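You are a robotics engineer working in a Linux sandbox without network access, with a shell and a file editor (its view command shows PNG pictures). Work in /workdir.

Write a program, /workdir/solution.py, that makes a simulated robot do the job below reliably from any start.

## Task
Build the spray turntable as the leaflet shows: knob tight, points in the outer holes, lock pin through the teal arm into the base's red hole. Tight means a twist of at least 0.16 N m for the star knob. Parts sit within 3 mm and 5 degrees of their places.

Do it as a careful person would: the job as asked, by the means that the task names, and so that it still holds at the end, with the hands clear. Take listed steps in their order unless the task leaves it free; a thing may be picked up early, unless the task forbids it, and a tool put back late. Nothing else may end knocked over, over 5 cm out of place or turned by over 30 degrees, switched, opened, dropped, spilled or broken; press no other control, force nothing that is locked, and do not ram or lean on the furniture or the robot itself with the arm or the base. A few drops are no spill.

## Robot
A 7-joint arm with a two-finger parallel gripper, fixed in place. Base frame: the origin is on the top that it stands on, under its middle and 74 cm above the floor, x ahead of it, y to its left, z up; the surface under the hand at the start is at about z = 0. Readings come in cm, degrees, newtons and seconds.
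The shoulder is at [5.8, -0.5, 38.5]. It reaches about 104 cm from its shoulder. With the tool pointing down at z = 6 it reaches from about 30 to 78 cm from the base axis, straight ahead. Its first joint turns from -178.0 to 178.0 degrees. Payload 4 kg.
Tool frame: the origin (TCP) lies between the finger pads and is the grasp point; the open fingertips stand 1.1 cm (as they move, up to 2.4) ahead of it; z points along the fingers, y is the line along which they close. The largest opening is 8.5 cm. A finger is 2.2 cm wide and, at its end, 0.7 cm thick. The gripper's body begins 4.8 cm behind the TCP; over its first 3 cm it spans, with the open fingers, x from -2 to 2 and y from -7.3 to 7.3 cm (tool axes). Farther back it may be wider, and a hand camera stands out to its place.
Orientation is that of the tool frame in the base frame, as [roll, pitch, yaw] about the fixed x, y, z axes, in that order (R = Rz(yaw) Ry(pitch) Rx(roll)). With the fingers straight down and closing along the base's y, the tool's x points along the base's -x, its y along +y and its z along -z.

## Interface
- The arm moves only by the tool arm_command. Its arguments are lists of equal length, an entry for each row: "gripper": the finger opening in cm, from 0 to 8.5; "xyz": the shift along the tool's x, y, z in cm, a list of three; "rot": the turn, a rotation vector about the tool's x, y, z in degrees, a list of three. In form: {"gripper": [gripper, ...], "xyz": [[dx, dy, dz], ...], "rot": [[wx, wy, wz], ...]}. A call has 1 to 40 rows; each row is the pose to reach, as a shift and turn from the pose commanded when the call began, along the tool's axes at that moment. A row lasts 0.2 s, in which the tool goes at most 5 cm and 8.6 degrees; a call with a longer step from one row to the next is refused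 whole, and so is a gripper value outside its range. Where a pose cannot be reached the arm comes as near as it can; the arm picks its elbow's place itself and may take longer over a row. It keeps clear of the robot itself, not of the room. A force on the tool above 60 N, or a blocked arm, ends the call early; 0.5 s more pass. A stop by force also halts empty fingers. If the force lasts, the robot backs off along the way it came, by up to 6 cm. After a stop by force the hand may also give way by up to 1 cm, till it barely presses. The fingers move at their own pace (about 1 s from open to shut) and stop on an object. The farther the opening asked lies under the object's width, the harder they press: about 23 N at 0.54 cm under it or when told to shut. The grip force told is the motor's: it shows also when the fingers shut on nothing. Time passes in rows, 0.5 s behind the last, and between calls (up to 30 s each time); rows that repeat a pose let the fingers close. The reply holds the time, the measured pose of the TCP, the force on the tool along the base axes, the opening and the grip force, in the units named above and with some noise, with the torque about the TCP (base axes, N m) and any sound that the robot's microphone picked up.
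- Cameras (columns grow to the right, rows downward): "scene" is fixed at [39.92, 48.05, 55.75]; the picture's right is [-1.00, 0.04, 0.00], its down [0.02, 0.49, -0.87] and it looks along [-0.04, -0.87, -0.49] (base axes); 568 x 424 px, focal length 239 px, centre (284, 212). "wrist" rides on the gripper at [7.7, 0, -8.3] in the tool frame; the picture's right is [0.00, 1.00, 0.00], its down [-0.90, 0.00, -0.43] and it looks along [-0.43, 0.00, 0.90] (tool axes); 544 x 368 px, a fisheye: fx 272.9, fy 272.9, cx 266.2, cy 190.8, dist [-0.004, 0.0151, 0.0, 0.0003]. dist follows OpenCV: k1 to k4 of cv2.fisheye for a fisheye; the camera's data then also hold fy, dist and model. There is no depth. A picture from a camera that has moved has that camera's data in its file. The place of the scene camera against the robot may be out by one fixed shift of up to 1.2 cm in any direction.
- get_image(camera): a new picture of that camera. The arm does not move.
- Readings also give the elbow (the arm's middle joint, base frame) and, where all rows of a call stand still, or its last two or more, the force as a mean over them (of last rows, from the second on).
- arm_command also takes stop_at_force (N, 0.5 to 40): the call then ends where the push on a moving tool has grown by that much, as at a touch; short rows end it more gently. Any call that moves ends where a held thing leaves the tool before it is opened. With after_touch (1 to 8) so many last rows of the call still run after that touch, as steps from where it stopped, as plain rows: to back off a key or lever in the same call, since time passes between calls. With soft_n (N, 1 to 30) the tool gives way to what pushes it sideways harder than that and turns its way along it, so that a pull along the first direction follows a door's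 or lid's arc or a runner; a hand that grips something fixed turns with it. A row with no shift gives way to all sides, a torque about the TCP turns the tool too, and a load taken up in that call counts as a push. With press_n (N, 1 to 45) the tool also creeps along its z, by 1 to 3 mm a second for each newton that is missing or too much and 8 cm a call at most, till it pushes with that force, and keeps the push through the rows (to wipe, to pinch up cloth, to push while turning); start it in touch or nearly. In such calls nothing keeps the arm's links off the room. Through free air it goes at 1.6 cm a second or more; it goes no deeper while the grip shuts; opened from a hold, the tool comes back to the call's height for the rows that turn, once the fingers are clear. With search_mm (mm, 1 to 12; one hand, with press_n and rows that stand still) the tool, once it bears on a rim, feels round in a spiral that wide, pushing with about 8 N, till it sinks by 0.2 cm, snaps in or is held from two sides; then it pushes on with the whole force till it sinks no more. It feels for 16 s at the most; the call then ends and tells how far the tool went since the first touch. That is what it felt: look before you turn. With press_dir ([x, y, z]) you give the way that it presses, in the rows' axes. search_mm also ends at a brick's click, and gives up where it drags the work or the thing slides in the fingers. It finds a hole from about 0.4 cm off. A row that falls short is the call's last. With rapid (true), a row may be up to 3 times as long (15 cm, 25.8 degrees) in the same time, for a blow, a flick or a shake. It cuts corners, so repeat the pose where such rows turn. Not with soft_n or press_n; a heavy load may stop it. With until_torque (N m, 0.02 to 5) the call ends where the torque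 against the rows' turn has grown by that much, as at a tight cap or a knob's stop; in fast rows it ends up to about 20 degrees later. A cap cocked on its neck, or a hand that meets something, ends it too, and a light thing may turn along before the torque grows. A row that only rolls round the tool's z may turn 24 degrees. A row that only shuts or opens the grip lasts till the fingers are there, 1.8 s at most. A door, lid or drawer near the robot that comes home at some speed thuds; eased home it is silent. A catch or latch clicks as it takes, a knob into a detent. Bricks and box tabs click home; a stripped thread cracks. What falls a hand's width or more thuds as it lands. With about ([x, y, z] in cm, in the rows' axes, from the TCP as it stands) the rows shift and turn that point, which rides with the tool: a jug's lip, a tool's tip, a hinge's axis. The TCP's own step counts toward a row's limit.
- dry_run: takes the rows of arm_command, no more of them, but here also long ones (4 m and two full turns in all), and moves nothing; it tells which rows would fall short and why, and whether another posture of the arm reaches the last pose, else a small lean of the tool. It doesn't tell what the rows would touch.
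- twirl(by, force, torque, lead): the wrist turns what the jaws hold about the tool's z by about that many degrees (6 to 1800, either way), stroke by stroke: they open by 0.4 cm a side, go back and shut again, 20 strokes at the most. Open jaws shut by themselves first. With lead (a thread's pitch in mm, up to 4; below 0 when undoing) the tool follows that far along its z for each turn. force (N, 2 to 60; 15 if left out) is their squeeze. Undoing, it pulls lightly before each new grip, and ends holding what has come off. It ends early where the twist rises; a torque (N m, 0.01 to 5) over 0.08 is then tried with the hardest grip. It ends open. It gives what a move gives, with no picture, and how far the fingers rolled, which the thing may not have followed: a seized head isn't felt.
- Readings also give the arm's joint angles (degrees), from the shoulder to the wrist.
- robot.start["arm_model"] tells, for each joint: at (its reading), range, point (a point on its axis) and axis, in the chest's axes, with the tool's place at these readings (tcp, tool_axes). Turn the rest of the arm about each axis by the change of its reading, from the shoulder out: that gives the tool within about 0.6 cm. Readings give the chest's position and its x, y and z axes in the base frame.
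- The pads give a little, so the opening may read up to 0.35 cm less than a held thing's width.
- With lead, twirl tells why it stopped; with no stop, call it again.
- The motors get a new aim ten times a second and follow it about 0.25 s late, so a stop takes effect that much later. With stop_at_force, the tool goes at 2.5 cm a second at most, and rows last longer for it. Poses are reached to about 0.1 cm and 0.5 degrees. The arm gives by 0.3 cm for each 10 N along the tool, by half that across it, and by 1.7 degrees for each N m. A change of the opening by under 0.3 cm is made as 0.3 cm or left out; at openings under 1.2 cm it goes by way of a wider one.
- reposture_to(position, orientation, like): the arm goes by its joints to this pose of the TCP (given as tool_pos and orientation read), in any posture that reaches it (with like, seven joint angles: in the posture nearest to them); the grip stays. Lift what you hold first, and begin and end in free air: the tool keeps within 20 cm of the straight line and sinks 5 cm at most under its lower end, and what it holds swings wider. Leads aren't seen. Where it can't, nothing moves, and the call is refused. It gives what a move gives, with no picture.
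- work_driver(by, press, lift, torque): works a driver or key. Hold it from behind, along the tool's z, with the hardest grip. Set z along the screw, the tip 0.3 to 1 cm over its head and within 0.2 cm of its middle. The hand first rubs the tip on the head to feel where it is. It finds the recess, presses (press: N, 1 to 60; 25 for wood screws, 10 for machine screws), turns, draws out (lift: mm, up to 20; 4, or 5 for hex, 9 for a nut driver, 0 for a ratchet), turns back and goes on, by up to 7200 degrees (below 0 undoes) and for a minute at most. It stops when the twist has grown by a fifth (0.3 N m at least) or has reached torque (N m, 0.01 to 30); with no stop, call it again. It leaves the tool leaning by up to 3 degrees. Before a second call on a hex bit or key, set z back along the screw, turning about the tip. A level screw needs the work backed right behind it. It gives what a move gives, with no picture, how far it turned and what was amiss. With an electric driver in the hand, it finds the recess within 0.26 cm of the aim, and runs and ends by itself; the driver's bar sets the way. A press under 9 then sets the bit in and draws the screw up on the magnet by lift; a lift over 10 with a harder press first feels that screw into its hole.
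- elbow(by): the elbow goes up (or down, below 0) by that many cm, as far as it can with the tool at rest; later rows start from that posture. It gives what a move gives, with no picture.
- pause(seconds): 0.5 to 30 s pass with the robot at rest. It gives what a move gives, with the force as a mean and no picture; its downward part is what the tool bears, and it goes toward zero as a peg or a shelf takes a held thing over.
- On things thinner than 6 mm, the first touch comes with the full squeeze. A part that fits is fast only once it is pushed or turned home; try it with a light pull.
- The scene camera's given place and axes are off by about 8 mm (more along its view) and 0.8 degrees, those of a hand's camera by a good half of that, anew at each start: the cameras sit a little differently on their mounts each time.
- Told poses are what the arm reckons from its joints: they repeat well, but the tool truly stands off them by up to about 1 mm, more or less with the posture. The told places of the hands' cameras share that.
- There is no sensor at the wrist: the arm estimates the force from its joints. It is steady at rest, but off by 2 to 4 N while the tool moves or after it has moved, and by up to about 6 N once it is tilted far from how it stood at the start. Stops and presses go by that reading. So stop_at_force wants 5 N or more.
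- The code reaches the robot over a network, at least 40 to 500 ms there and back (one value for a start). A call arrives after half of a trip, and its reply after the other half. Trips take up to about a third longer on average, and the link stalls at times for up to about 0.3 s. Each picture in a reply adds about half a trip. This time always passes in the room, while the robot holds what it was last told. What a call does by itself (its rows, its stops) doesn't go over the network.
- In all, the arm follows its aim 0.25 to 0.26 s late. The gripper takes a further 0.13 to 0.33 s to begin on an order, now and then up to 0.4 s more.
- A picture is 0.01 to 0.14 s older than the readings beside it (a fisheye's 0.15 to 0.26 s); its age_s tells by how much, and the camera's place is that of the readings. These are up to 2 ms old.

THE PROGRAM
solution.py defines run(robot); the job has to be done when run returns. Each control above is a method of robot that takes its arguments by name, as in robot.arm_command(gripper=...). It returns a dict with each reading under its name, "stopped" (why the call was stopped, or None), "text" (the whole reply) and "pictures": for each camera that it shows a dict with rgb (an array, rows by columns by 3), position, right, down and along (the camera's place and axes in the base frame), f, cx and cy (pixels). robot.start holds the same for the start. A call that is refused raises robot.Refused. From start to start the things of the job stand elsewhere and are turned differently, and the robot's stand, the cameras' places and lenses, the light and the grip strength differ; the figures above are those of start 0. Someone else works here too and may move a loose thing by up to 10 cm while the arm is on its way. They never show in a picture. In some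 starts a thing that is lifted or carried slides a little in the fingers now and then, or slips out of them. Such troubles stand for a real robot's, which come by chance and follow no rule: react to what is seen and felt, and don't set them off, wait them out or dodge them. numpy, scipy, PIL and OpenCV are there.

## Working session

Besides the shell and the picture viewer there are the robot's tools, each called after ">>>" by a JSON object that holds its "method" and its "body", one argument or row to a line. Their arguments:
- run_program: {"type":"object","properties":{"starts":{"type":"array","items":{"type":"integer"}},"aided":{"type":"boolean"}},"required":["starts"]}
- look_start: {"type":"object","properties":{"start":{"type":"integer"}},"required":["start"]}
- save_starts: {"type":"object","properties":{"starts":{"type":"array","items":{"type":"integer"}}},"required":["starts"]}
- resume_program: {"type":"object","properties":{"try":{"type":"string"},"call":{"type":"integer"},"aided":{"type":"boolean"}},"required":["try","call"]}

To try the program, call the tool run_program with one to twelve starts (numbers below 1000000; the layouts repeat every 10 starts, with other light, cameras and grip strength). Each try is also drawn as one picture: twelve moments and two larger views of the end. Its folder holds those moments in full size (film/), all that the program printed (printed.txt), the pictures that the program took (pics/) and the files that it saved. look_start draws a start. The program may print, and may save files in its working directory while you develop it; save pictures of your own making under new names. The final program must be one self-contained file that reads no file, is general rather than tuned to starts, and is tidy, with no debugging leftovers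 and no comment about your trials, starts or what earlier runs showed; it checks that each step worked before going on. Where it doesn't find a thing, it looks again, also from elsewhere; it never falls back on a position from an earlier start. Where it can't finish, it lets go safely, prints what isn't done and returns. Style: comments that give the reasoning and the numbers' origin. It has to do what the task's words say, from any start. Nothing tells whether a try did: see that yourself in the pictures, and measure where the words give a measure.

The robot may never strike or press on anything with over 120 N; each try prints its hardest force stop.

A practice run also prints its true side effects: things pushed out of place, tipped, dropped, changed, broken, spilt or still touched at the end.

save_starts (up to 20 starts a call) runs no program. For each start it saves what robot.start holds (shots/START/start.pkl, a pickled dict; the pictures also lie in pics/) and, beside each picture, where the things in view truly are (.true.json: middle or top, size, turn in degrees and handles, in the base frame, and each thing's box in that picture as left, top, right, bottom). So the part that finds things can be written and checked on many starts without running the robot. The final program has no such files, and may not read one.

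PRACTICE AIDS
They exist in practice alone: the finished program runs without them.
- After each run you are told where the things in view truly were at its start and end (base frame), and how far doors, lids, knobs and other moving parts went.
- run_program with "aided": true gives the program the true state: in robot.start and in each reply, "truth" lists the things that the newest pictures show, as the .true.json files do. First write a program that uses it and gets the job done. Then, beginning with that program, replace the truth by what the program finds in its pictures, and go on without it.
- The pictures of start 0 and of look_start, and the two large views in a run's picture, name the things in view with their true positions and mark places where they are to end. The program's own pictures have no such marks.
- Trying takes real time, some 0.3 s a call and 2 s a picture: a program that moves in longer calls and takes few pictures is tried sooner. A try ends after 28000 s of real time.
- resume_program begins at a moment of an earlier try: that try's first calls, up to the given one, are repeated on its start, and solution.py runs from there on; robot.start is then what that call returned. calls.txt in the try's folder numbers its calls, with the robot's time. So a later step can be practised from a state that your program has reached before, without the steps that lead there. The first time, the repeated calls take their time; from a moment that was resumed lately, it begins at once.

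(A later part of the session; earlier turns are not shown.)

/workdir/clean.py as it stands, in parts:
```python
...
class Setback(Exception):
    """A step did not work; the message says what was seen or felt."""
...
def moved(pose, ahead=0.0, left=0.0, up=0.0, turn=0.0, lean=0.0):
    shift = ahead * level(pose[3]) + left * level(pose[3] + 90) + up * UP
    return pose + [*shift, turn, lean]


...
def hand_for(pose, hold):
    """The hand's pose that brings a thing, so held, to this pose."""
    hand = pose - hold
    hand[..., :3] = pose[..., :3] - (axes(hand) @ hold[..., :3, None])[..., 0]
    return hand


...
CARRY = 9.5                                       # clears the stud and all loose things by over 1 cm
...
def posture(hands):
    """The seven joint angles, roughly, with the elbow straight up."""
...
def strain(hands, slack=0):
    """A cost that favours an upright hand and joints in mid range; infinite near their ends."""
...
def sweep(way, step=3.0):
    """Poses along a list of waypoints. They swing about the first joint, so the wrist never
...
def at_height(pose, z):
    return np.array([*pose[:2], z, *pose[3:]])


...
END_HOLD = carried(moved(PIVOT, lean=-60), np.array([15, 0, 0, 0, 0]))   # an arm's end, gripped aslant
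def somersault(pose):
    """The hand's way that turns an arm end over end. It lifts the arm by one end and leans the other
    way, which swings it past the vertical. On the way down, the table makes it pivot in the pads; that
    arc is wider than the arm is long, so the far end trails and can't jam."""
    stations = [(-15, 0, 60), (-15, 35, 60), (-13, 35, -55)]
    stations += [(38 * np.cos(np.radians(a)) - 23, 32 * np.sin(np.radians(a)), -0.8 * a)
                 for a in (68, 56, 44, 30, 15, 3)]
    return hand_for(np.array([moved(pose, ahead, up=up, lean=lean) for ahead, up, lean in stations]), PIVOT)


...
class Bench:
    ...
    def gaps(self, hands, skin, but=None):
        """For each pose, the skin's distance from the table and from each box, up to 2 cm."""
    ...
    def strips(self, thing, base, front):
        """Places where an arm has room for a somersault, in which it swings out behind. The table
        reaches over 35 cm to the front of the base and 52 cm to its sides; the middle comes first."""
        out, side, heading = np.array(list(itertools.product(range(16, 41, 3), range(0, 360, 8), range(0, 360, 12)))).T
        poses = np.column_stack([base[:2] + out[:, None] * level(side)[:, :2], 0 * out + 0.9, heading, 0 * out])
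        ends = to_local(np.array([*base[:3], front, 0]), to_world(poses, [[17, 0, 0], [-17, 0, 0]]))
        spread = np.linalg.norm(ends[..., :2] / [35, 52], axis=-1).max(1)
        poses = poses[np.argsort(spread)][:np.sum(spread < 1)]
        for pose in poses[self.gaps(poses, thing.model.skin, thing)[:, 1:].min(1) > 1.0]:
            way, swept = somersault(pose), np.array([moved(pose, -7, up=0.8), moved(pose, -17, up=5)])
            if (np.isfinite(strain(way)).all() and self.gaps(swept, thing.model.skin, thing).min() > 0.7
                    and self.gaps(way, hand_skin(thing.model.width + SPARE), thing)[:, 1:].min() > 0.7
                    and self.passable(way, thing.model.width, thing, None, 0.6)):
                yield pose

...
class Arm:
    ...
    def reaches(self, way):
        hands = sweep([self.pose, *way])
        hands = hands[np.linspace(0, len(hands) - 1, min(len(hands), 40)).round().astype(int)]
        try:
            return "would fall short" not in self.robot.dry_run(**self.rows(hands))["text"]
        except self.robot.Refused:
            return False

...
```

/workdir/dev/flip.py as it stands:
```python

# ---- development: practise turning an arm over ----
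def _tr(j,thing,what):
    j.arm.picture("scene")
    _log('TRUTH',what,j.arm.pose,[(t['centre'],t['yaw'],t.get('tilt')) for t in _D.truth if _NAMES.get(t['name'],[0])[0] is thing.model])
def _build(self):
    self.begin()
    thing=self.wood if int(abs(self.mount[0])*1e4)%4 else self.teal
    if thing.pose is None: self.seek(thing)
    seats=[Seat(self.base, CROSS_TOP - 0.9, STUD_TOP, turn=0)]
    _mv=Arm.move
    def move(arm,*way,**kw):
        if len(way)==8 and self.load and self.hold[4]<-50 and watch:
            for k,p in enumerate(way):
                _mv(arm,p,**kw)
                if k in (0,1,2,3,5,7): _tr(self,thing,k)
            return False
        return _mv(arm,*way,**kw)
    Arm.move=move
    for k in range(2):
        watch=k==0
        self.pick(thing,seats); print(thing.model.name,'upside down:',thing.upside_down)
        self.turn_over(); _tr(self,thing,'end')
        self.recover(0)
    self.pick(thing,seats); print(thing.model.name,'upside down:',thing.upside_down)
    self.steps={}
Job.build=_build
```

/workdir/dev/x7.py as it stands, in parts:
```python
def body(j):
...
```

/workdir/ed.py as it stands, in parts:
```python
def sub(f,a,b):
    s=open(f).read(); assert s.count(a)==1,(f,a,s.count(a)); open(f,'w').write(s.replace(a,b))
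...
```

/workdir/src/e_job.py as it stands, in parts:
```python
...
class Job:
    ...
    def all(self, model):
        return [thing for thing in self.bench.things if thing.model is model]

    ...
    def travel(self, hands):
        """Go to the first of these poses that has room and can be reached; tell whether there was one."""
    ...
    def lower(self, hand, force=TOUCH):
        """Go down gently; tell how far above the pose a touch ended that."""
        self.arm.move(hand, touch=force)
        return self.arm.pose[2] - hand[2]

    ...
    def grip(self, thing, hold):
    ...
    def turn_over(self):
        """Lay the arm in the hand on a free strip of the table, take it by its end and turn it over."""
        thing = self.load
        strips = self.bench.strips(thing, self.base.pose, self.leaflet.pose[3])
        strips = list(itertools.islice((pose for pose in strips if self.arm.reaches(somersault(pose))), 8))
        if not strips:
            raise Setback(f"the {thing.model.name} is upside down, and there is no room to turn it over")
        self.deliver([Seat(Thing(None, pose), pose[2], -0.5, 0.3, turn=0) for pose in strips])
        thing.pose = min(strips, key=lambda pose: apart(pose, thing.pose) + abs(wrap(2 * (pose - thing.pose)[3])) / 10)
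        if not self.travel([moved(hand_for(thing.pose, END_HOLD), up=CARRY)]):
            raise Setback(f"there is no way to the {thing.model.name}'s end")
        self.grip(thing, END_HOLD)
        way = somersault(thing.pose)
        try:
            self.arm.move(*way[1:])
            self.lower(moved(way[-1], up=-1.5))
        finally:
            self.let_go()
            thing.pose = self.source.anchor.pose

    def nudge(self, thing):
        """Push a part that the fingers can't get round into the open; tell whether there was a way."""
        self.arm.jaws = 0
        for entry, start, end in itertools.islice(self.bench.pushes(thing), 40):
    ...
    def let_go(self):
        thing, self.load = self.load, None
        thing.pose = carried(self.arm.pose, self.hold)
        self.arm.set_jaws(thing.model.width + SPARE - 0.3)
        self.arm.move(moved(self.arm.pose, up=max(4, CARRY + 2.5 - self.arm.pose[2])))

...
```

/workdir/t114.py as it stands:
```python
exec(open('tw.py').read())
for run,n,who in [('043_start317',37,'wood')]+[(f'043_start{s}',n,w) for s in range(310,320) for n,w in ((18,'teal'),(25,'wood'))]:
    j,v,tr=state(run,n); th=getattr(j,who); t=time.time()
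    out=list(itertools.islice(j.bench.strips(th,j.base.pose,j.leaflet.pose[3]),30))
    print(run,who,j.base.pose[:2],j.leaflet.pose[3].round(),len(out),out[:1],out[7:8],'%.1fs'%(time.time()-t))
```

>>> {"method": "run_program", "body": {
  "starts": [310,311,312,313,316,317],
  "aided": true
}}

```text
start 310: the program ran to its end; ended at 264 s after 187 calls; force stops 0; side effects: none; picture: runs/045_start310/film.png
truly, at the start (base frame, cm): turntable base middle [51.9, -11.7, 4.1], turned -46.0 degrees; bearing race middle [80.2, -18.6, 1.8], turned 170.0 degrees; roller cage middle [78.9, -25.7, 1.9], turned 170.0 degrees; bearing race middle [72.3, -17.1, 1.8], turned 170.0 degrees; lower cross arm middle [63.8, -45.0, 0.9], turned 131.0 degrees; upper cross arm middle [22.6, 0.9, 0.9], turned 132.0 degrees; nylon washer middle [71.0, -24.2, 1.8], turned 170.0 degrees; lock pin middle [35.2, 8.0, 4.4], turned 150.0 degrees; painting point middle [47.8, 7.6, 3.7], turned 150.0 degrees; painting point middle [44.8, 2.4, 3.7], turned 150.0 degrees; painting point middle [43.0, 10.4, 3.7], turned 150.0 degrees; painting point middle [40.0, 5.2, 3.7], turned 150.0 degrees; star knob middle [38.2, 13.1, 3.8], turned 150.0 degrees; leaflet middle [26.7, -35.9, 13.3], turned 123.0 degrees
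truly, at the end (base frame, cm): turntable base middle [51.9, -11.7, 4.1], turned -46.0 degrees; bearing race middle [80.2, -18.6, 1.8], turned 170.0 degrees; roller cage middle [78.9, -25.7, 1.9], turned 170.0 degrees; bearing race middle [72.3, -17.1, 1.8], turned 170.0 degrees; lower cross arm middle [63.8, -45.0, 0.9], turned 131.0 degrees; upper cross arm middle [58.9, 8.9, 0.9], turned 132.0 degrees; nylon washer middle [71.0, -24.2, 1.8], turned 170.0 degrees; lock pin middle [35.2, 8.0, 4.4], turned 150.0 degrees; painting point middle [47.8, 7.6, 3.7], turned 150.0 degrees; painting point middle [44.8, 2.4, 3.7], turned 150.0 degrees; painting point middle [43.0, 10.4, 3.7], turned 150.0 degrees; painting point middle [40.0, 5.2, 3.7], turned 150.0 degrees; star knob middle [38.2, 13.1, 3.8], turned 150.0 degrees; point block middle [41.5, 7.8, 1.2], turned 150.0 degrees; bearing board middle [75.6, -21.4, 0.8], turned 170.0 degrees; leaflet middle [26.7, -35.9, 13.3], turned 123.0 degrees
wooden arm upside down: False
wooden arm upside down: True
wooden arm upside down: False
The turntable is built.
real 451

start 311: the program ran to its end; ended at 158 s after 115 calls; force stops 0; side effects: none; picture: runs/045_start311/film.png
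truly, at the start (base frame, cm): turntable base middle [35.0, 30.0, 4.1], turned 147.0 degrees; bearing race middle [66.2, 47.7, 1.8], turned -169.0 degrees; roller cage middle [67.6, 40.6, 1.9], turned -169.0 degrees; bearing race middle [58.4, 46.2, 1.8], turned -169.0 degrees; lower cross arm middle [67.6, 27.1, 0.9], turned 171.0 degrees; upper cross arm middle [5.0, 26.5, 0.9], turned -180.0 degrees; nylon washer middle [59.7, 39.1, 1.8], turned -169.0 degrees; lock pin middle [-1.8, 34.8, 4.4], turned 173.0 degrees; painting point middle [17.6, 42.9, 2.8], turned 73.0 degrees; painting point middle [9.2, 33.6, 3.7], turned 173.0 degrees; painting point middle [4.4, 40.1, 3.7], turned 173.0 degrees; painting point middle [3.7, 34.2, 3.7], turned 173.0 degrees; star knob middle [-1.1, 40.8, 3.8], turned 173.0 degrees; bearing board middle [63.0, 43.4, 0.8], turned -169.0 degrees; point block middle [4.1, 37.2, 1.2], turned 173.0 degrees
truly, at the end (base frame, cm): turntable base middle [35.0, 30.0, 4.1], turned 147.0 degrees; bearing race middle [66.2, 47.7, 1.8], turned -169.0 degrees; roller cage middle [67.6, 40.6, 1.9], turned -169.0 degrees; bearing race middle [58.4, 46.2, 1.8], turned -169.0 degrees; lower cross arm middle [35.5, 49.0, 0.9], turned -12.0 degrees; upper cross arm middle [5.0, 26.5, 0.9], turned -180.0 degrees; nylon washer middle [59.7, 39.1, 1.8], turned -169.0 degrees; lock pin middle [-1.8, 34.8, 4.4], turned 173.0 degrees; painting point middle [17.6, 42.9, 2.8], turned 73.0 degrees; painting point middle [9.2, 33.6, 3.7], turned 173.0 degrees; painting point middle [4.4, 40.1, 3.7], turned 173.0 degrees; painting point middle [3.7, 34.2, 3.7], turned 173.0 degrees; star knob middle [-1.1, 40.8, 3.8], turned 173.0 degrees; leaflet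 middle [41.4, 2.3, 13.3], turned 172.0 degrees
teal arm upside down: False
teal arm upside down: True
Stopped: stopped in row 6: the held thing left the tool; the commanded pose is now the measured one.
Not done: lower bearing race, roller cage, upper bearing race, teal arm, wooden arm, nylon washer, star knob, tightening the knob, lock pin, painting point 1, painting point 2, painting point 3, painting point 4.
real 309

start 312: the program ran to its end; ended at 306 s after 159 calls; force stops 0; side effects: none; picture: runs/045_start312/film.png
truly, at the start (base frame, cm): turntable base middle [28.6, 41.0, 4.1], turned 13.0 degrees; bearing race middle [47.7, 6.6, 1.8], turned 56.0 degrees; roller cage middle [41.7, 10.6, 1.9], turned 56.0 degrees; bearing race middle [52.2, 13.3, 1.8], turned 56.0 degrees; lower cross arm middle [29.7, 9.6, 0.9], turned 88.0 degrees; upper cross arm middle [24.4, 75.2, 0.9], turned 92.0 degrees; nylon washer middle [46.2, 17.3, 1.8], turned 56.0 degrees; lock pin middle [34.5, 67.4, 4.4], turned 105.0 degrees; painting point middle [43.2, 58.4, 3.7], turned 105.0 degrees; painting point middle [37.4, 56.8, 3.7], turned 105.0 degrees; painting point middle [41.7, 63.7, 3.7], turned 105.0 degrees; painting point middle [35.9, 62.1, 3.7], turned 105.0 degrees; star knob middle [40.3, 69.0, 3.8], turned 105.0 degrees; leaflet middle [5.0, 44.3, 13.3], turned 94.0 degrees
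truly, at the end (base frame, cm): turntable base middle [28.6, 41.0, 4.1], turned 13.0 degrees; bearing race middle [47.7, 6.6, 1.8], turned 56.0 degrees; roller cage middle [41.7, 10.6, 1.9], turned 56.0 degrees; bearing race middle [52.2, 13.3, 1.8], turned 56.0 degrees; lower cross arm middle [29.7, 9.6, 0.9], turned 88.0 degrees; upper cross arm middle [50.2, 38.4, 0.9], turned 120.0 degrees; nylon washer middle [46.2, 17.3, 1.8], turned 56.0 degrees; lock pin middle [34.5, 67.4, 4.4], turned 105.0 degrees; painting point middle [43.2, 58.4, 3.7], turned 105.0 degrees; painting point middle [37.4, 56.8, 3.7], turned 105.0 degrees; painting point middle [41.7, 63.7, 3.7], turned 105.0 degrees; painting point middle [35.9, 62.1, 3.7], turned 105.0 degrees; star knob middle [40.3, 69.0, 3.8], turned 105.0 degrees; leaflet middle [5.0, 44.3, 13.3], turned 94.0 degrees; point block middle [38.8, 62.9, 1.2], turned 105.0 degrees
wooden arm upside down: False
wooden arm upside down: True
wooden arm upside down: False
The turntable is built.
real 499

start 313: the program ran to its end; ended at 190 s after 131 calls; force stops 0; side effects: none; picture: runs/045_start313/film.png
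truly, at the start (base frame, cm): turntable base middle [45.5, -12.0, 4.1], turned -147.0 degrees; bearing race middle [80.0, -33.8, 1.8], turned 142.0 degrees; roller cage middle [75.5, -39.4, 1.9], turned 142.0 degrees; bearing race middle [73.7, -28.8, 1.8], turned 142.0 degrees; lower cross arm middle [59.6, -39.7, 0.9], turned 139.0 degrees; upper cross arm middle [22.0, 5.1, 0.9], turned 117.0 degrees; nylon washer middle [69.2, -34.5, 1.8], turned 142.0 degrees; lock pin middle [34.1, 26.2, 4.4], turned 112.0 degrees; painting point middle [43.8, 18.2, 3.7], turned 112.0 degrees; painting point middle [38.2, 16.0, 3.7], turned 112.0 degrees; painting point middle [41.7, 23.3, 3.7], turned 112.0 degrees; painting point middle [36.2, 21.1, 3.7], turned 112.0 degrees; star knob middle [39.7, 28.4, 3.8], turned 112.0 degrees; leaflet middle [28.2, -32.3, 13.3], turned 140.0 degrees
truly, at the end (base frame, cm): turntable base middle [45.5, -12.0, 4.1], turned -147.0 degrees; bearing race middle [80.0, -33.8, 1.8], turned 142.0 degrees; roller cage middle [75.5, -39.4, 1.9], turned 142.0 degrees; bearing race middle [73.7, -28.8, 1.8], turned 142.0 degrees; lower cross arm middle [59.6, -39.7, 0.9], turned 139.0 degrees; upper cross arm middle [60.7, -7.2, 0.9], turned -72.0 degrees; nylon washer middle [69.2, -34.5, 1.8], turned 142.0 degrees; lock pin middle [34.1, 26.2, 4.4], turned 112.0 degrees; painting point middle [43.8, 18.2, 3.7], turned 112.0 degrees; painting point middle [38.2, 16.0, 3.7], turned 112.0 degrees; painting point middle [41.7, 23.3, 3.7], turned 112.0 degrees; painting point middle [36.2, 21.1, 3.7], turned 112.0 degrees; star knob middle [39.7, 28.4, 3.8], turned 112.0 degrees; leaflet middle [28.2, -32.3, 13.3], turned 140.0 degrees
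wooden arm upside down: False
wooden arm upside down: True
Stopped: stopped in row 5: the held thing left the tool; the commanded pose is now the measured one.
Not done: lower bearing race, roller cage, upper bearing race, teal arm, wooden arm, nylon washer, star knob, tightening the knob, lock pin, painting point 1, painting point 2, painting point 3, painting point 4.
real 349

start 316: the program ran to its end; ended at 193 s after 133 calls; force stops 0; side effects: none; picture: runs/045_start316/film.png
truly, at the start (base frame, cm): turntable base middle [50.8, -7.0, 4.1], turned 28.0 degrees; bearing race middle [81.5, -14.2, 1.8], turned 131.0 degrees; roller cage middle [76.0, -18.9, 1.9], turned 131.0 degrees; bearing race middle [76.3, -8.1, 1.8], turned 131.0 degrees; lower cross arm middle [67.2, -34.3, 0.9], turned 145.0 degrees; upper cross arm middle [27.6, 15.2, 0.9], turned 136.0 degrees; nylon washer middle [70.8, -12.8, 1.8], turned 131.0 degrees; lock pin middle [39.2, 23.2, 4.4], turned 110.0 degrees; painting point middle [48.6, 14.9, 3.7], turned 110.0 degrees; painting point middle [42.9, 12.9, 3.7], turned 110.0 degrees; painting point middle [46.7, 20.1, 3.7], turned 110.0 degrees; painting point middle [41.0, 18.1, 3.7], turned 110.0 degrees; star knob middle [44.8, 25.3, 3.8], turned 110.0 degrees; point block middle [43.9, 19.1, 1.2], turned 110.0 degrees
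truly, at the end (base frame, cm): turntable base middle [50.8, -7.0, 4.1], turned 28.0 degrees; bearing race middle [81.5, -14.2, 1.8], turned 131.0 degrees; roller cage middle [76.0, -18.9, 1.9], turned 131.0 degrees; bearing race middle [76.3, -8.1, 1.8], turned 131.0 degrees; lower cross arm middle [67.2, -34.3, 0.9], turned 145.0 degrees; upper cross arm middle [24.8, 11.1, 0.9], turned -61.0 degrees; nylon washer middle [70.8, -12.8, 1.8], turned 131.0 degrees; lock pin middle [39.2, 23.2, 4.4], turned 110.0 degrees; painting point middle [48.6, 14.9, 3.7], turned 110.0 degrees; painting point middle [42.9, 12.9, 3.7], turned 110.0 degrees; painting point middle [46.7, 20.1, 3.7], turned 110.0 degrees; painting point middle [41.0, 18.1, 3.7], turned 110.0 degrees; star knob middle [44.8, 25.3, 3.8], turned 110.0 degrees; point block middle [43.9, 19.1, 1.2], turned 110.0 degrees
wooden arm upside down: False
wooden arm upside down: True
Stopped: the arm fell short of its way.
Not done: lower bearing race, roller cage, upper bearing race, teal arm, wooden arm, nylon washer, star knob, tightening the knob, lock pin, painting point 1, painting point 2, painting point 3, painting point 4.
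real 374

start 317: the program ran to its end; ended at 320 s after 184 calls; force stops 0; side effects: none; picture: runs/045_start317/film.png
truly, at the start (base frame, cm): turntable base middle [46.9, -2.6, 4.1], turned 84.0 degrees; bearing race middle [79.7, -9.0, 1.8], turned 172.0 degrees; roller cage middle [78.7, -16.1, 1.9], turned 172.0 degrees; bearing race middle [71.8, -7.9, 1.8], turned 172.0 degrees; lower cross arm middle [64.8, -28.1, 0.9], turned 122.0 degrees; upper cross arm middle [19.1, 18.0, 0.9], turned 132.0 degrees; nylon washer middle [70.8, -15.1, 1.8], turned 172.0 degrees; lock pin middle [30.6, 21.2, 4.4], turned 154.0 degrees; painting point middle [46.8, 31.3, 1.1], turned -86.0 degrees; painting point middle [40.4, 16.4, 3.7], turned 154.0 degrees; painting point middle [38.1, 24.2, 3.7], turned 154.0 degrees; painting point middle [35.5, 18.8, 3.7], turned 154.0 degrees; star knob middle [33.2, 26.6, 3.8], turned 154.0 degrees; point block middle [36.8, 21.5, 1.2], turned 154.0 degrees
truly, at the end (base frame, cm): turntable base middle [46.9, -2.6, 4.1], turned 84.0 degrees; bearing race middle [79.7, -9.0, 1.8], turned 172.0 degrees; roller cage middle [78.7, -16.1, 1.9], turned 172.0 degrees; bearing race middle [71.8, -7.9, 1.8], turned 172.0 degrees; lower cross arm middle [64.8, -28.1, 0.9], turned 122.0 degrees; upper cross arm middle [48.9, 37.1, 0.9], turned 156.0 degrees; nylon washer middle [70.8, -15.1, 1.8], turned 172.0 degrees; lock pin middle [30.6, 21.2, 4.4], turned 154.0 degrees; painting point middle [46.8, 31.3, 1.1], turned -86.0 degrees; painting point middle [40.4, 16.4, 3.7], turned 154.0 degrees; painting point middle [38.1, 24.2, 3.7], turned 154.0 degrees; painting point middle [35.5, 18.8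, 3.7], turned 154.0 degrees; star knob middle [33.2, 26.6, 3.8], turned 154.0 degrees; leaflet middle [26.6, -22.8, 13.3], turned 121.0 degrees; point block middle [36.8, 21.5, 1.2], turned 154.0 degrees
wooden arm upside down: False
wooden arm upside down: True
wooden arm upside down: False
The turntable is built.
real 509
```

```bash
cd /workdir; for s in 311 313 316; do echo == $s; grep -v "^        " runs/045_start$s/log.txt | grep -n -E "TRUTH|grip|SETBACK|turn_over|left the|short" | cut -c1-260; tail -8 runs/045_start$s/log.txt | cut -c1-260; done
```

```text
== 311
12:  47 c22 grip [ 3.97  0.   -1.63  0.   -0.1 ] o4.0 False 
27:  76 c49 grip [  6.94   0.   -14.74   0.   -59.88] o4.0 False 
29:  80 c52 TRUTH 0 [ 19.64  52.42  37.08 -11.53  59.8 ] [([29.4, 50.4, 23.8], 169.0, 55)]
31:  86 c55 TRUTH 1 [ 24.62  51.39  36.18 -11.89 -55.3 ] [([12.7, 53.7, 24.7], -11.0, 134)]
33:  87 c57 TRUTH 2 [ 28.72  50.47  30.79 -11.73 -54.9 ] [([16.9, 52.8, 19.2], -12.0, 133)]
35:  89 c59 TRUTH 3 [ 35.57  49.13  28.11 -11.53 -45.2 ] [([25.8, 51.0, 14.7], -11.0, 124)]
37:  92 c62 TRUTH 5 [ 46.6   46.81  17.99 -11.58 -24.1 ] [([32.7, 49.6, 9.1], -11.0, 151)]
39:  96 c65 TRUTH 7 [ 50.9   45.9    4.09 -11.7   -2.7 ] [([35.9, 49.0, 1.7], -12.0, 177)]
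41: 101 c68 turn_over [ 35.59  49.1    0.68 348.33  -0.28] 
43: 101 c69 TRUTH end [ 50.9   45.98  11.98 -11.6   -2.8 ] [([35.9, 49.0, 0.9], -11.0, 180)]
54: 145 c95 grip [ 4.01  0.   -1.58  0.    0.1 ] o4.0 True 
56: 148 c105    arm_c {} [32.01, 49.7, 11.94] F [0.1, 0.1, 0.4] o 2.43 [ 57  53 -10  81  10  47 -81] ['stopped in row 6: the held thing left the tool; the commanded pose is now the measured one']
57: 148 c105 SETBACK in turn_over stopped in row 6: the held thing left the tool; the commanded pose is now the measured one
 138 c92 spot teal arm 0.04 [ 35.92  48.98   0.9  348.48   0.  ] err[ 0.02 -0.02 -0.  ] a-0.5 tilt180 
 143 c94    arm_c {'stop_at_force': 10} [32.0, 49.81, 2.48] F [0.5, -0.5, 1.1] o 5.28 [ 58  62  -8  80  12  38 -82] 
 145 c95 grip [ 4.01  0.   -1.58  0.    0.1 ] o4.0 True 
 145 c95 pick [ 4.01  0.   -1.58  0.    0.1 ] o4.0 
 148 c105    arm_c {} [32.01, 49.7, 11.94] F [0.1, 0.1, 0.4] o 2.43 [ 57  53 -10  81  10  47 -81] ['stopped in row 6: the held thing left the tool; the commanded pose is now the measured one']
 148 c105 SETBACK in turn_over stopped in row 6: the held thing left the tool; the commanded pose is now the measured one
 151 c110   pic 21
 151 c110 put_back  
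== 313
13:  49 c23 grip [-3.18  0.   -3.51  0.   25.42] o3.99 False 
29:  83 c51 grip [  6.99   0.   -14.67   0.   -59.6 ] o3.99 False 
31:  87 c54 TRUTH 0 [ 55.94   7.81  37.25 -72.24  60.  ] [([58.7, -0.9, 23.4], 108.0, 59)]
33:  92 c57 TRUTH 1 [ 57.44   2.74  36.36 -72.18 -55.2 ] [([54.5, 11.8, 22.8], -72.0, 121)]
35:  94 c59 TRUTH 2 [ 58.73  -0.98  31.04 -72.04 -54.5 ] [([55.8, 7.9, 17.3], -72.0, 120)]
37:  96 c61 TRUTH 3 [ 60.95  -7.72  28.39 -72.03 -45.1 ] [([58.0, 1.4, 14.8], -72.0, 123)]
39:  99 c64 TRUTH 5 [ 64.36 -18.37  18.22 -72.18 -23.8 ] [([60.1, -5.2, 9.2], -72.0, 150)]
41: 103 c67 TRUTH 7 [ 65.78 -22.6    4.36 -71.91  -2.1 ] [([61.1, -8.2, 1.8], -72.0, 177)]
43: 108 c70 turn_over [ 60.94  -7.75   0.9  287.94  -0.  ] 
45: 108 c71 TRUTH end [ 65.76 -22.62  12.   -72.01  -2.7 ] []
56: 152 c97 grip [ 4.03 -0.   -1.61 -0.   -0.1 ] o3.99 True 
71: 179 c123 grip [  7.     0.   -14.72   0.   -59.6 ] o3.99 True 
72: 180 c124    arm_c {} [55.88, 7.84, 15.14] F [-0.1, 4.5, -1.9] o 2.16 [  48   63   15   88   46   65 -144] ['stopped in row 5: the held thing left the tool; the commanded pose is now the measured one']
73: 183 c126 SETBACK in turn_over stopped in row 5: the held thing left the tool; the commanded pose is now the measured one
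 162 c112 straighten True [ 60.89  -7.77   1.1  -72.45   0.12] 
 171 c118    elbow {'by': 30} [55.89, 7.73, 11.78] F [-0.5, 1.3, 0.1] o 5.04 [  48   67   16   86   46   63 -145] ['out of reach, approached as far as the arm can: row 1']
 173 c120   pic 23
 173 c120 spot wooden arm 0.09 [ 60.9   -7.65   0.9  288.02  -0.  ] err[-0.    0.05 -0.  ] a0.0 tilt180 
 177 c122    arm_c {'stop_at_force': 10} [55.9, 7.79, 2.31] F [0.8, 0.9, -0.2] o 5.04 [  47   79   15   79   45   60 -150] 
 179 c123 grip [  7.     0.   -14.72   0.   -59.6 ] o3.99 True 
 180 c124    arm_c {} [55.88, 7.84, 15.14] F [-0.1, 4.5, -1.9] o 2.16 [  48   63   15   88   46   65 -144] ['stopped in row 5: the held thing left the tool; the commanded pose is now the measured one']
 183 c126 SETBACK in turn_over stopped in row 5: the held thing left the tool; the commanded pose is now the measured one
== 316
12:  48 c22 grip [ 4.02 -0.   -1.61 -0.   -0.  ] o4.0 False 
29:  81 c51 grip [  6.82  -0.   -14.81  -0.   -60.3 ] o4.0 False 
32:  87 c55 TRUTH 0 [ 26.61   5.73  37.29 -59.83  59.6 ] [([31.2, -2.2, 23.4], 120.0, 58)]
35:  95 c59 TRUTH 1 [ 29.14   1.55  36.44 -59.87 -55.5 ] [([23.0, 12.3, 25.3], -60.0, 136)]
38:  99 c62 TRUTH 2 [ 31.26  -2.17  31.09 -59.78 -54.3 ] [([25.3, 8.2, 19.5], -60.0, 133)]
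40: 100 c64 TRUTH 3 [ 34.8   -8.07  28.3  -59.71 -44.9 ] [([30.0, 0.5, 14.9], -60.0, 124)]
43: 105 c68 TRUTH 5 [ 40.42 -17.88  18.23 -59.94 -23.7 ] [([33.5, -5.7, 9.2], -60.0, 150)]
45: 108 c71 TRUTH 7 [ 42.69 -21.66   4.32 -59.7   -2.3 ] [([35.1, -8.6, 1.8], -60.0, 177)]
47: 114 c74 turn_over [ 34.81  -8.19   0.9  300.2   -0.  ] 
49: 114 c75 TRUTH end [ 42.67 -21.69  12.06 -59.7   -2.4 ] [([35.1, -8.6, 0.9], -60.0, 180)]
60: 157 c101 grip [ 3.96  0.   -1.51  0.   -0.06] o4.0 True 
62: 157 c103   dry would fall short: row 3 (row 3: joint 4, 6 at its end (1 is at the shoulder); short by 0.8 cm and 3.0 degrees; another posture of the arm reaches the 
78: 189 c130 grip [  6.86   0.   -14.76   0.   -60.1 ] o4.0 True 
79: 191 c131    arm_c {} [26.61, 8.07, 30.48] F [-2.4, 6.1, -0.9] o 4.0 [ 112   36   49  130   25   62 -139] ["out of reach, approached as far as the arm can: row 10 (row 10: the arm would meet the robot's body; short by 1.0 cm and 0.0 degrees)"]
81: 193 c133    arm_c {} [26.58, 8.07, 30.45] F [-1.9, 6.9, 0.6] o 4.96 [ 112   37   49  130   25   62 -139] ["out of reach, approached as far as the arm can: row 1 (row 1: the arm would meet the robot's body; short by 2.0 cm and 0.0 degrees)"]
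82: 193 c133 SETBACK in turn_over the arm fell short of its way
 181 c126 spot wooden arm 0.15 [ 34.53  -6.     0.9  299.85   0.  ] 
 184 c128    elbow {'by': 30} [26.5, 8.08, 4.73] F [-2.9, 2.9, 1.4] o 5.04 [  90   75   16  122   33   38 -176] ['out of reach, approached as far as the arm can: row 1']
 187 c129    arm_c {'stop_at_force': 10} [26.43, 8.03, 2.31] F [-3.3, 5.0, 0.8] o 5.04 [  97   80   24  120   17   33 -161] 
 189 c130 grip [  6.86   0.   -14.76   0.   -60.1 ] o4.0 True 
 191 c131    arm_c {} [26.61, 8.07, 30.48] F [-2.4, 6.1, -0.9] o 4.0 [ 112   36   49  130   25   62 -139] ["out of reach, approached as far as the arm can: row 10 (row 10: the arm would meet the robot's body; short by 1.0 cm and 0.0 degrees)"]
 192 c132    arm_c {} [26.58, 8.07, 30.45] F [-1.9, 6.8, 0.5] o 4.96 [ 112   37   49  130   25   62 -139] ['heard: thud']
 193 c133    arm_c {} [26.58, 8.07, 30.45] F [-1.9, 6.9, 0.6] o 4.96 [ 112   37   49  130   25   62 -139] ["out of reach, approached as far as the arm can: row 1 (row 1: the arm would meet the robot's body; short by 2.0 cm and 0.0 degrees)"]
 193 c133 SETBACK in turn_over the arm fell short of its way
```

View /workdir/runs/045_start313/film.png

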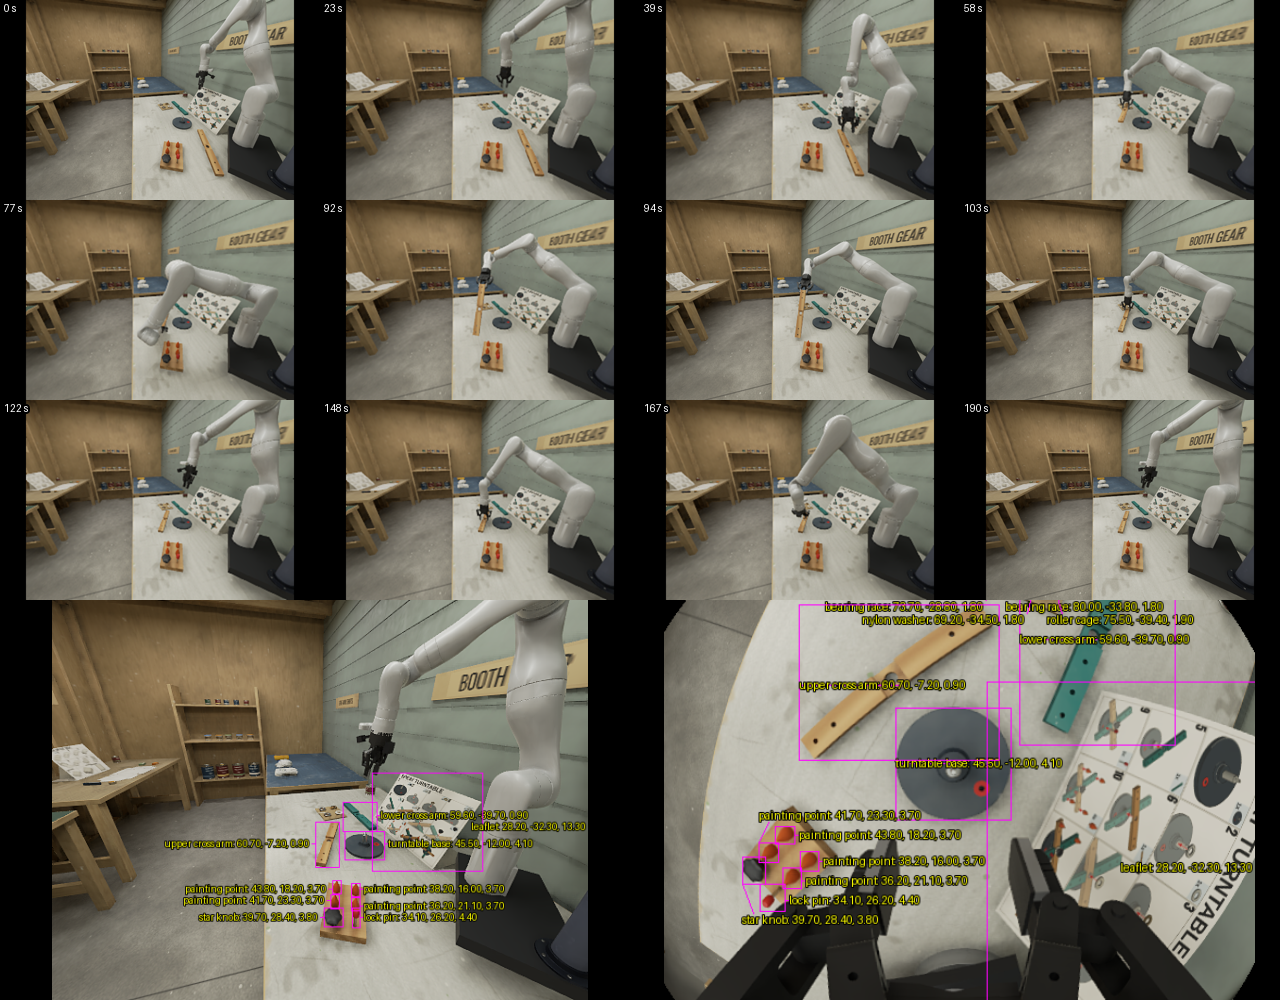

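```bash
cd /workdir; python - <<'E'
from ed import *
sub(C,'''            if (np.isfinite(strain(way)).all() and self.gaps(swept, thing.model.skin, thing).min() > 0.7
''','''            # With the elbow folded further, the leaning hand would bring the arm against the robot's body.
            if (np.isfinite(strain(way)).all() and posture(sweep(way[:2]))[:, 3].max() < 124
                    and self.gaps(swept, thing.model.skin, thing).min() > 0.7
''')
sub(J,'''        if not self.travel([moved(hand_for(thing.pose, END_HOLD), up=CARRY)]):
            raise Setback(f"there is no way to the {thing.model.name}'s end")
        self.grip(thing, END_HOLD)
        way = somersault(thing.pose)
        try:
            self.arm.move(*way[1:])
            self.lower(moved(way[-1], up=-1.5))
        finally:
            self.let_go()
''','''        way = somersault(thing.pose)
        if not (self.travel([moved(way[0], up=CARRY)]) and self.arm.reaches(way)):
            raise Setback(f"there is no way to the {thing.model.name}'s end")
        self.grip(thing, END_HOLD)
        try:
            self.arm.move(*somersault(thing.pose)[1:])
        finally:
            # Even if the swing is cut short, the arm is only let go once it touches the table.
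            self.lower(at_height(self.arm.pose, way[-1][2] - 1.5))
            self.let_go()
''')
sub(C,'''    """The hand's way that turns an arm end over end. It lifts the arm by one end and leans the other
    way, which swings it past the vertical. On the way down, the table makes it pivot in the pads; that
    arc is wider than the arm is long, so the far end trails and can't jam."""''','''    """The hand's way that turns an arm end over end. It lifts the arm by one end and leans the other
    way, which swings it past the vertical. On the way down, the table makes it pivot in the pads; that
    arc is wider than the 32 cm from the pads to the far end, so this trails and can't jam."""''')
E
./mk.sh; awk 'length>120' src/*.py; timeout 500 python t114.py | cut -c1-120; cat dev/flip.py | head -3; sed -n '/def turn_over/,/def nudge/p' src/e_job.py
```

```text
1974 solution.py
043_start317 wood [47.03 -2.63] 391.0 29 [array([ 62.41,  -7.04,   0.9 , 276.  ,   0.  ])] [array([62.41, -7.04,  0.9 , 
043_start310 teal [ 52.06 -11.63] 393.0 30 [array([ 59.08,   2.76,   0.9 , 300.  ,   0.  ])] [array([ 62.69,   4.13,   0
043_start310 wood [ 52.06 -11.61] 393.0 30 [array([ 59.07,   2.77,   0.9 , 300.  ,   0.  ])] [array([ 52.93,  13.38,   0
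043_start311 teal [35.04 30.01] 442.0 30 [array([ 50.42,  34.42,   0.9 , 324.  ,   0.  ])] [array([ 35.6,  46. ,   0.9, 
043_start311 wood [35.05 30.01] 442.0 30 [array([ 50.43,  34.42,   0.9 , 324.  ,   0.  ])] [array([ 35.61,  46.  ,   0.9
043_start312 teal [28.62 41.04] 365.0 25 [array([ 26.32,  19.16,   0.9 , 120.  ,   0.  ])] [array([ 29.6 ,  13.06,   0.9
043_start312 wood [28.64 41.03] 365.0 9 [array([34.02, 10.5 ,  0.9 , 84.  ,  0.  ])] [array([29.82,  7.05,  0.9 , 84.  ,
043_start313 teal [ 45.54 -12.09] 410.0 30 [array([ 60.16, -18.6 ,   0.9 , 264.  ,   0.  ])] [array([ 61.39, -14.32,   0
043_start313 wood [ 45.59 -12.09] 410.0 16 [array([ 64.4 ,  -9.45,   0.9 , 276.  ,   0.  ])] [array([ 28.35,   9.97,   0
043_start314 teal [44.17 15.02] 336.0 30 [array([60.28,  4.96,  0.9 , 72.  ,  0.  ])] [array([62.83,  3.37,  0.9 , 72.  
043_start314 wood [44.19 15.09] 336.0 30 [array([58.74,  2.88,  0.9 , 72.  ,  0.  ])] [array([61.04,  0.95,  0.9 , 72.  
043_start315 teal [45.07 -4.81] 407.0 30 [array([ 60.45,  -9.22,   0.9 , 276.  ,   0.  ])] [array([ 58.64, -13.29,   0.9
043_start315 wood [44.98 -4.78] 407.0 30 [array([ 60.36,  -9.19,   0.9 , 276.  ,   0.  ])] [array([ 58.55, -13.26,   0.9
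043_start316 teal [50.7  -6.91] 400.0 6 [array([ 64.68,  13.82,   0.9 , 300.  ,   0.  ])] [] 1.0s
043_start316 wood [50.63 -6.97] 400.0 13 [array([ 34.98,  -3.64,   0.9 , 288.  ,   0.  ])] [array([ 31.54,  17.46,   0.9
043_start317 teal [47.   -2.67] 391.0 30 [array([ 62.38,  -7.08,   0.9 , 276.  ,   0.  ])] [array([ 59.71, -16.79,   0.9
043_start317 wood [47.01 -2.62] 391.0 30 [array([ 62.39,  -7.03,   0.9 , 276.  ,   0.  ])] [array([62.39, -7.03,  0.9 , 
043_start318 teal [44.67 -2.44] 418.0 13 [array([ 60.05,  -6.85,   0.9 , 276.  ,   0.  ])] [array([ 60.78, -12.51,   0.9
043_start318 wood [44.68 -2.43] 418.0 10 [array([ 60.06,  -6.84,   0.9 , 276.  ,   0.  ])] [array([ 63.34, -14.09,   0.9
043_start319 teal [ 44.28 -18.  ] 406.0 13 [array([ 57.85, -26.48,   0.9 , 264.  ,   0.  ])] [array([ 54.9 ,  -2.25,   0
043_start319 wood [ 44.22 -18.03] 406.0 9 [array([ 56.47,  -7.74,   0.9 , 276.  ,   0.  ])] [array([ 56.52,   0.21,   0.

# ---- development: practise turning an arm over ----
def _tr(j,thing,what):
    def turn_over(self):
        """Lay the arm in the hand on a free strip of the table, take it by its end and turn it over."""
        thing = self.load
        strips = self.bench.strips(thing, self.base.pose, self.leaflet.pose[3])
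        strips = list(itertools.islice((pose for pose in strips if self.arm.reaches(somersault(pose))), 8))
        if not strips:
            raise Setback(f"the {thing.model.name} is upside down, and there is no room to turn it over")
        self.deliver([Seat(Thing(None, pose), pose[2], -0.5, 0.3, turn=0) for pose in strips])
        thing.pose = min(strips, key=lambda pose: apart(pose, thing.pose) + abs(wrap(2 * (pose - thing.pose)[3])) / 10)
        way = somersault(thing.pose)
        if not (self.travel([moved(way[0], up=CARRY)]) and self.arm.reaches(way)):
            raise Setback(f"there is no way to the {thing.model.name}'s end")
        self.grip(thing, END_HOLD)
        try:
            self.arm.move(*somersault(thing.pose)[1:])
        finally:
            # Even if the swing is cut short, the arm is only let go once it touches the table.
            self.lower(at_height(self.arm.pose, way[-1][2] - 1.5))
            self.let_go()
            thing.pose = self.source.anchor.pose

    def nudge(self, thing):
```

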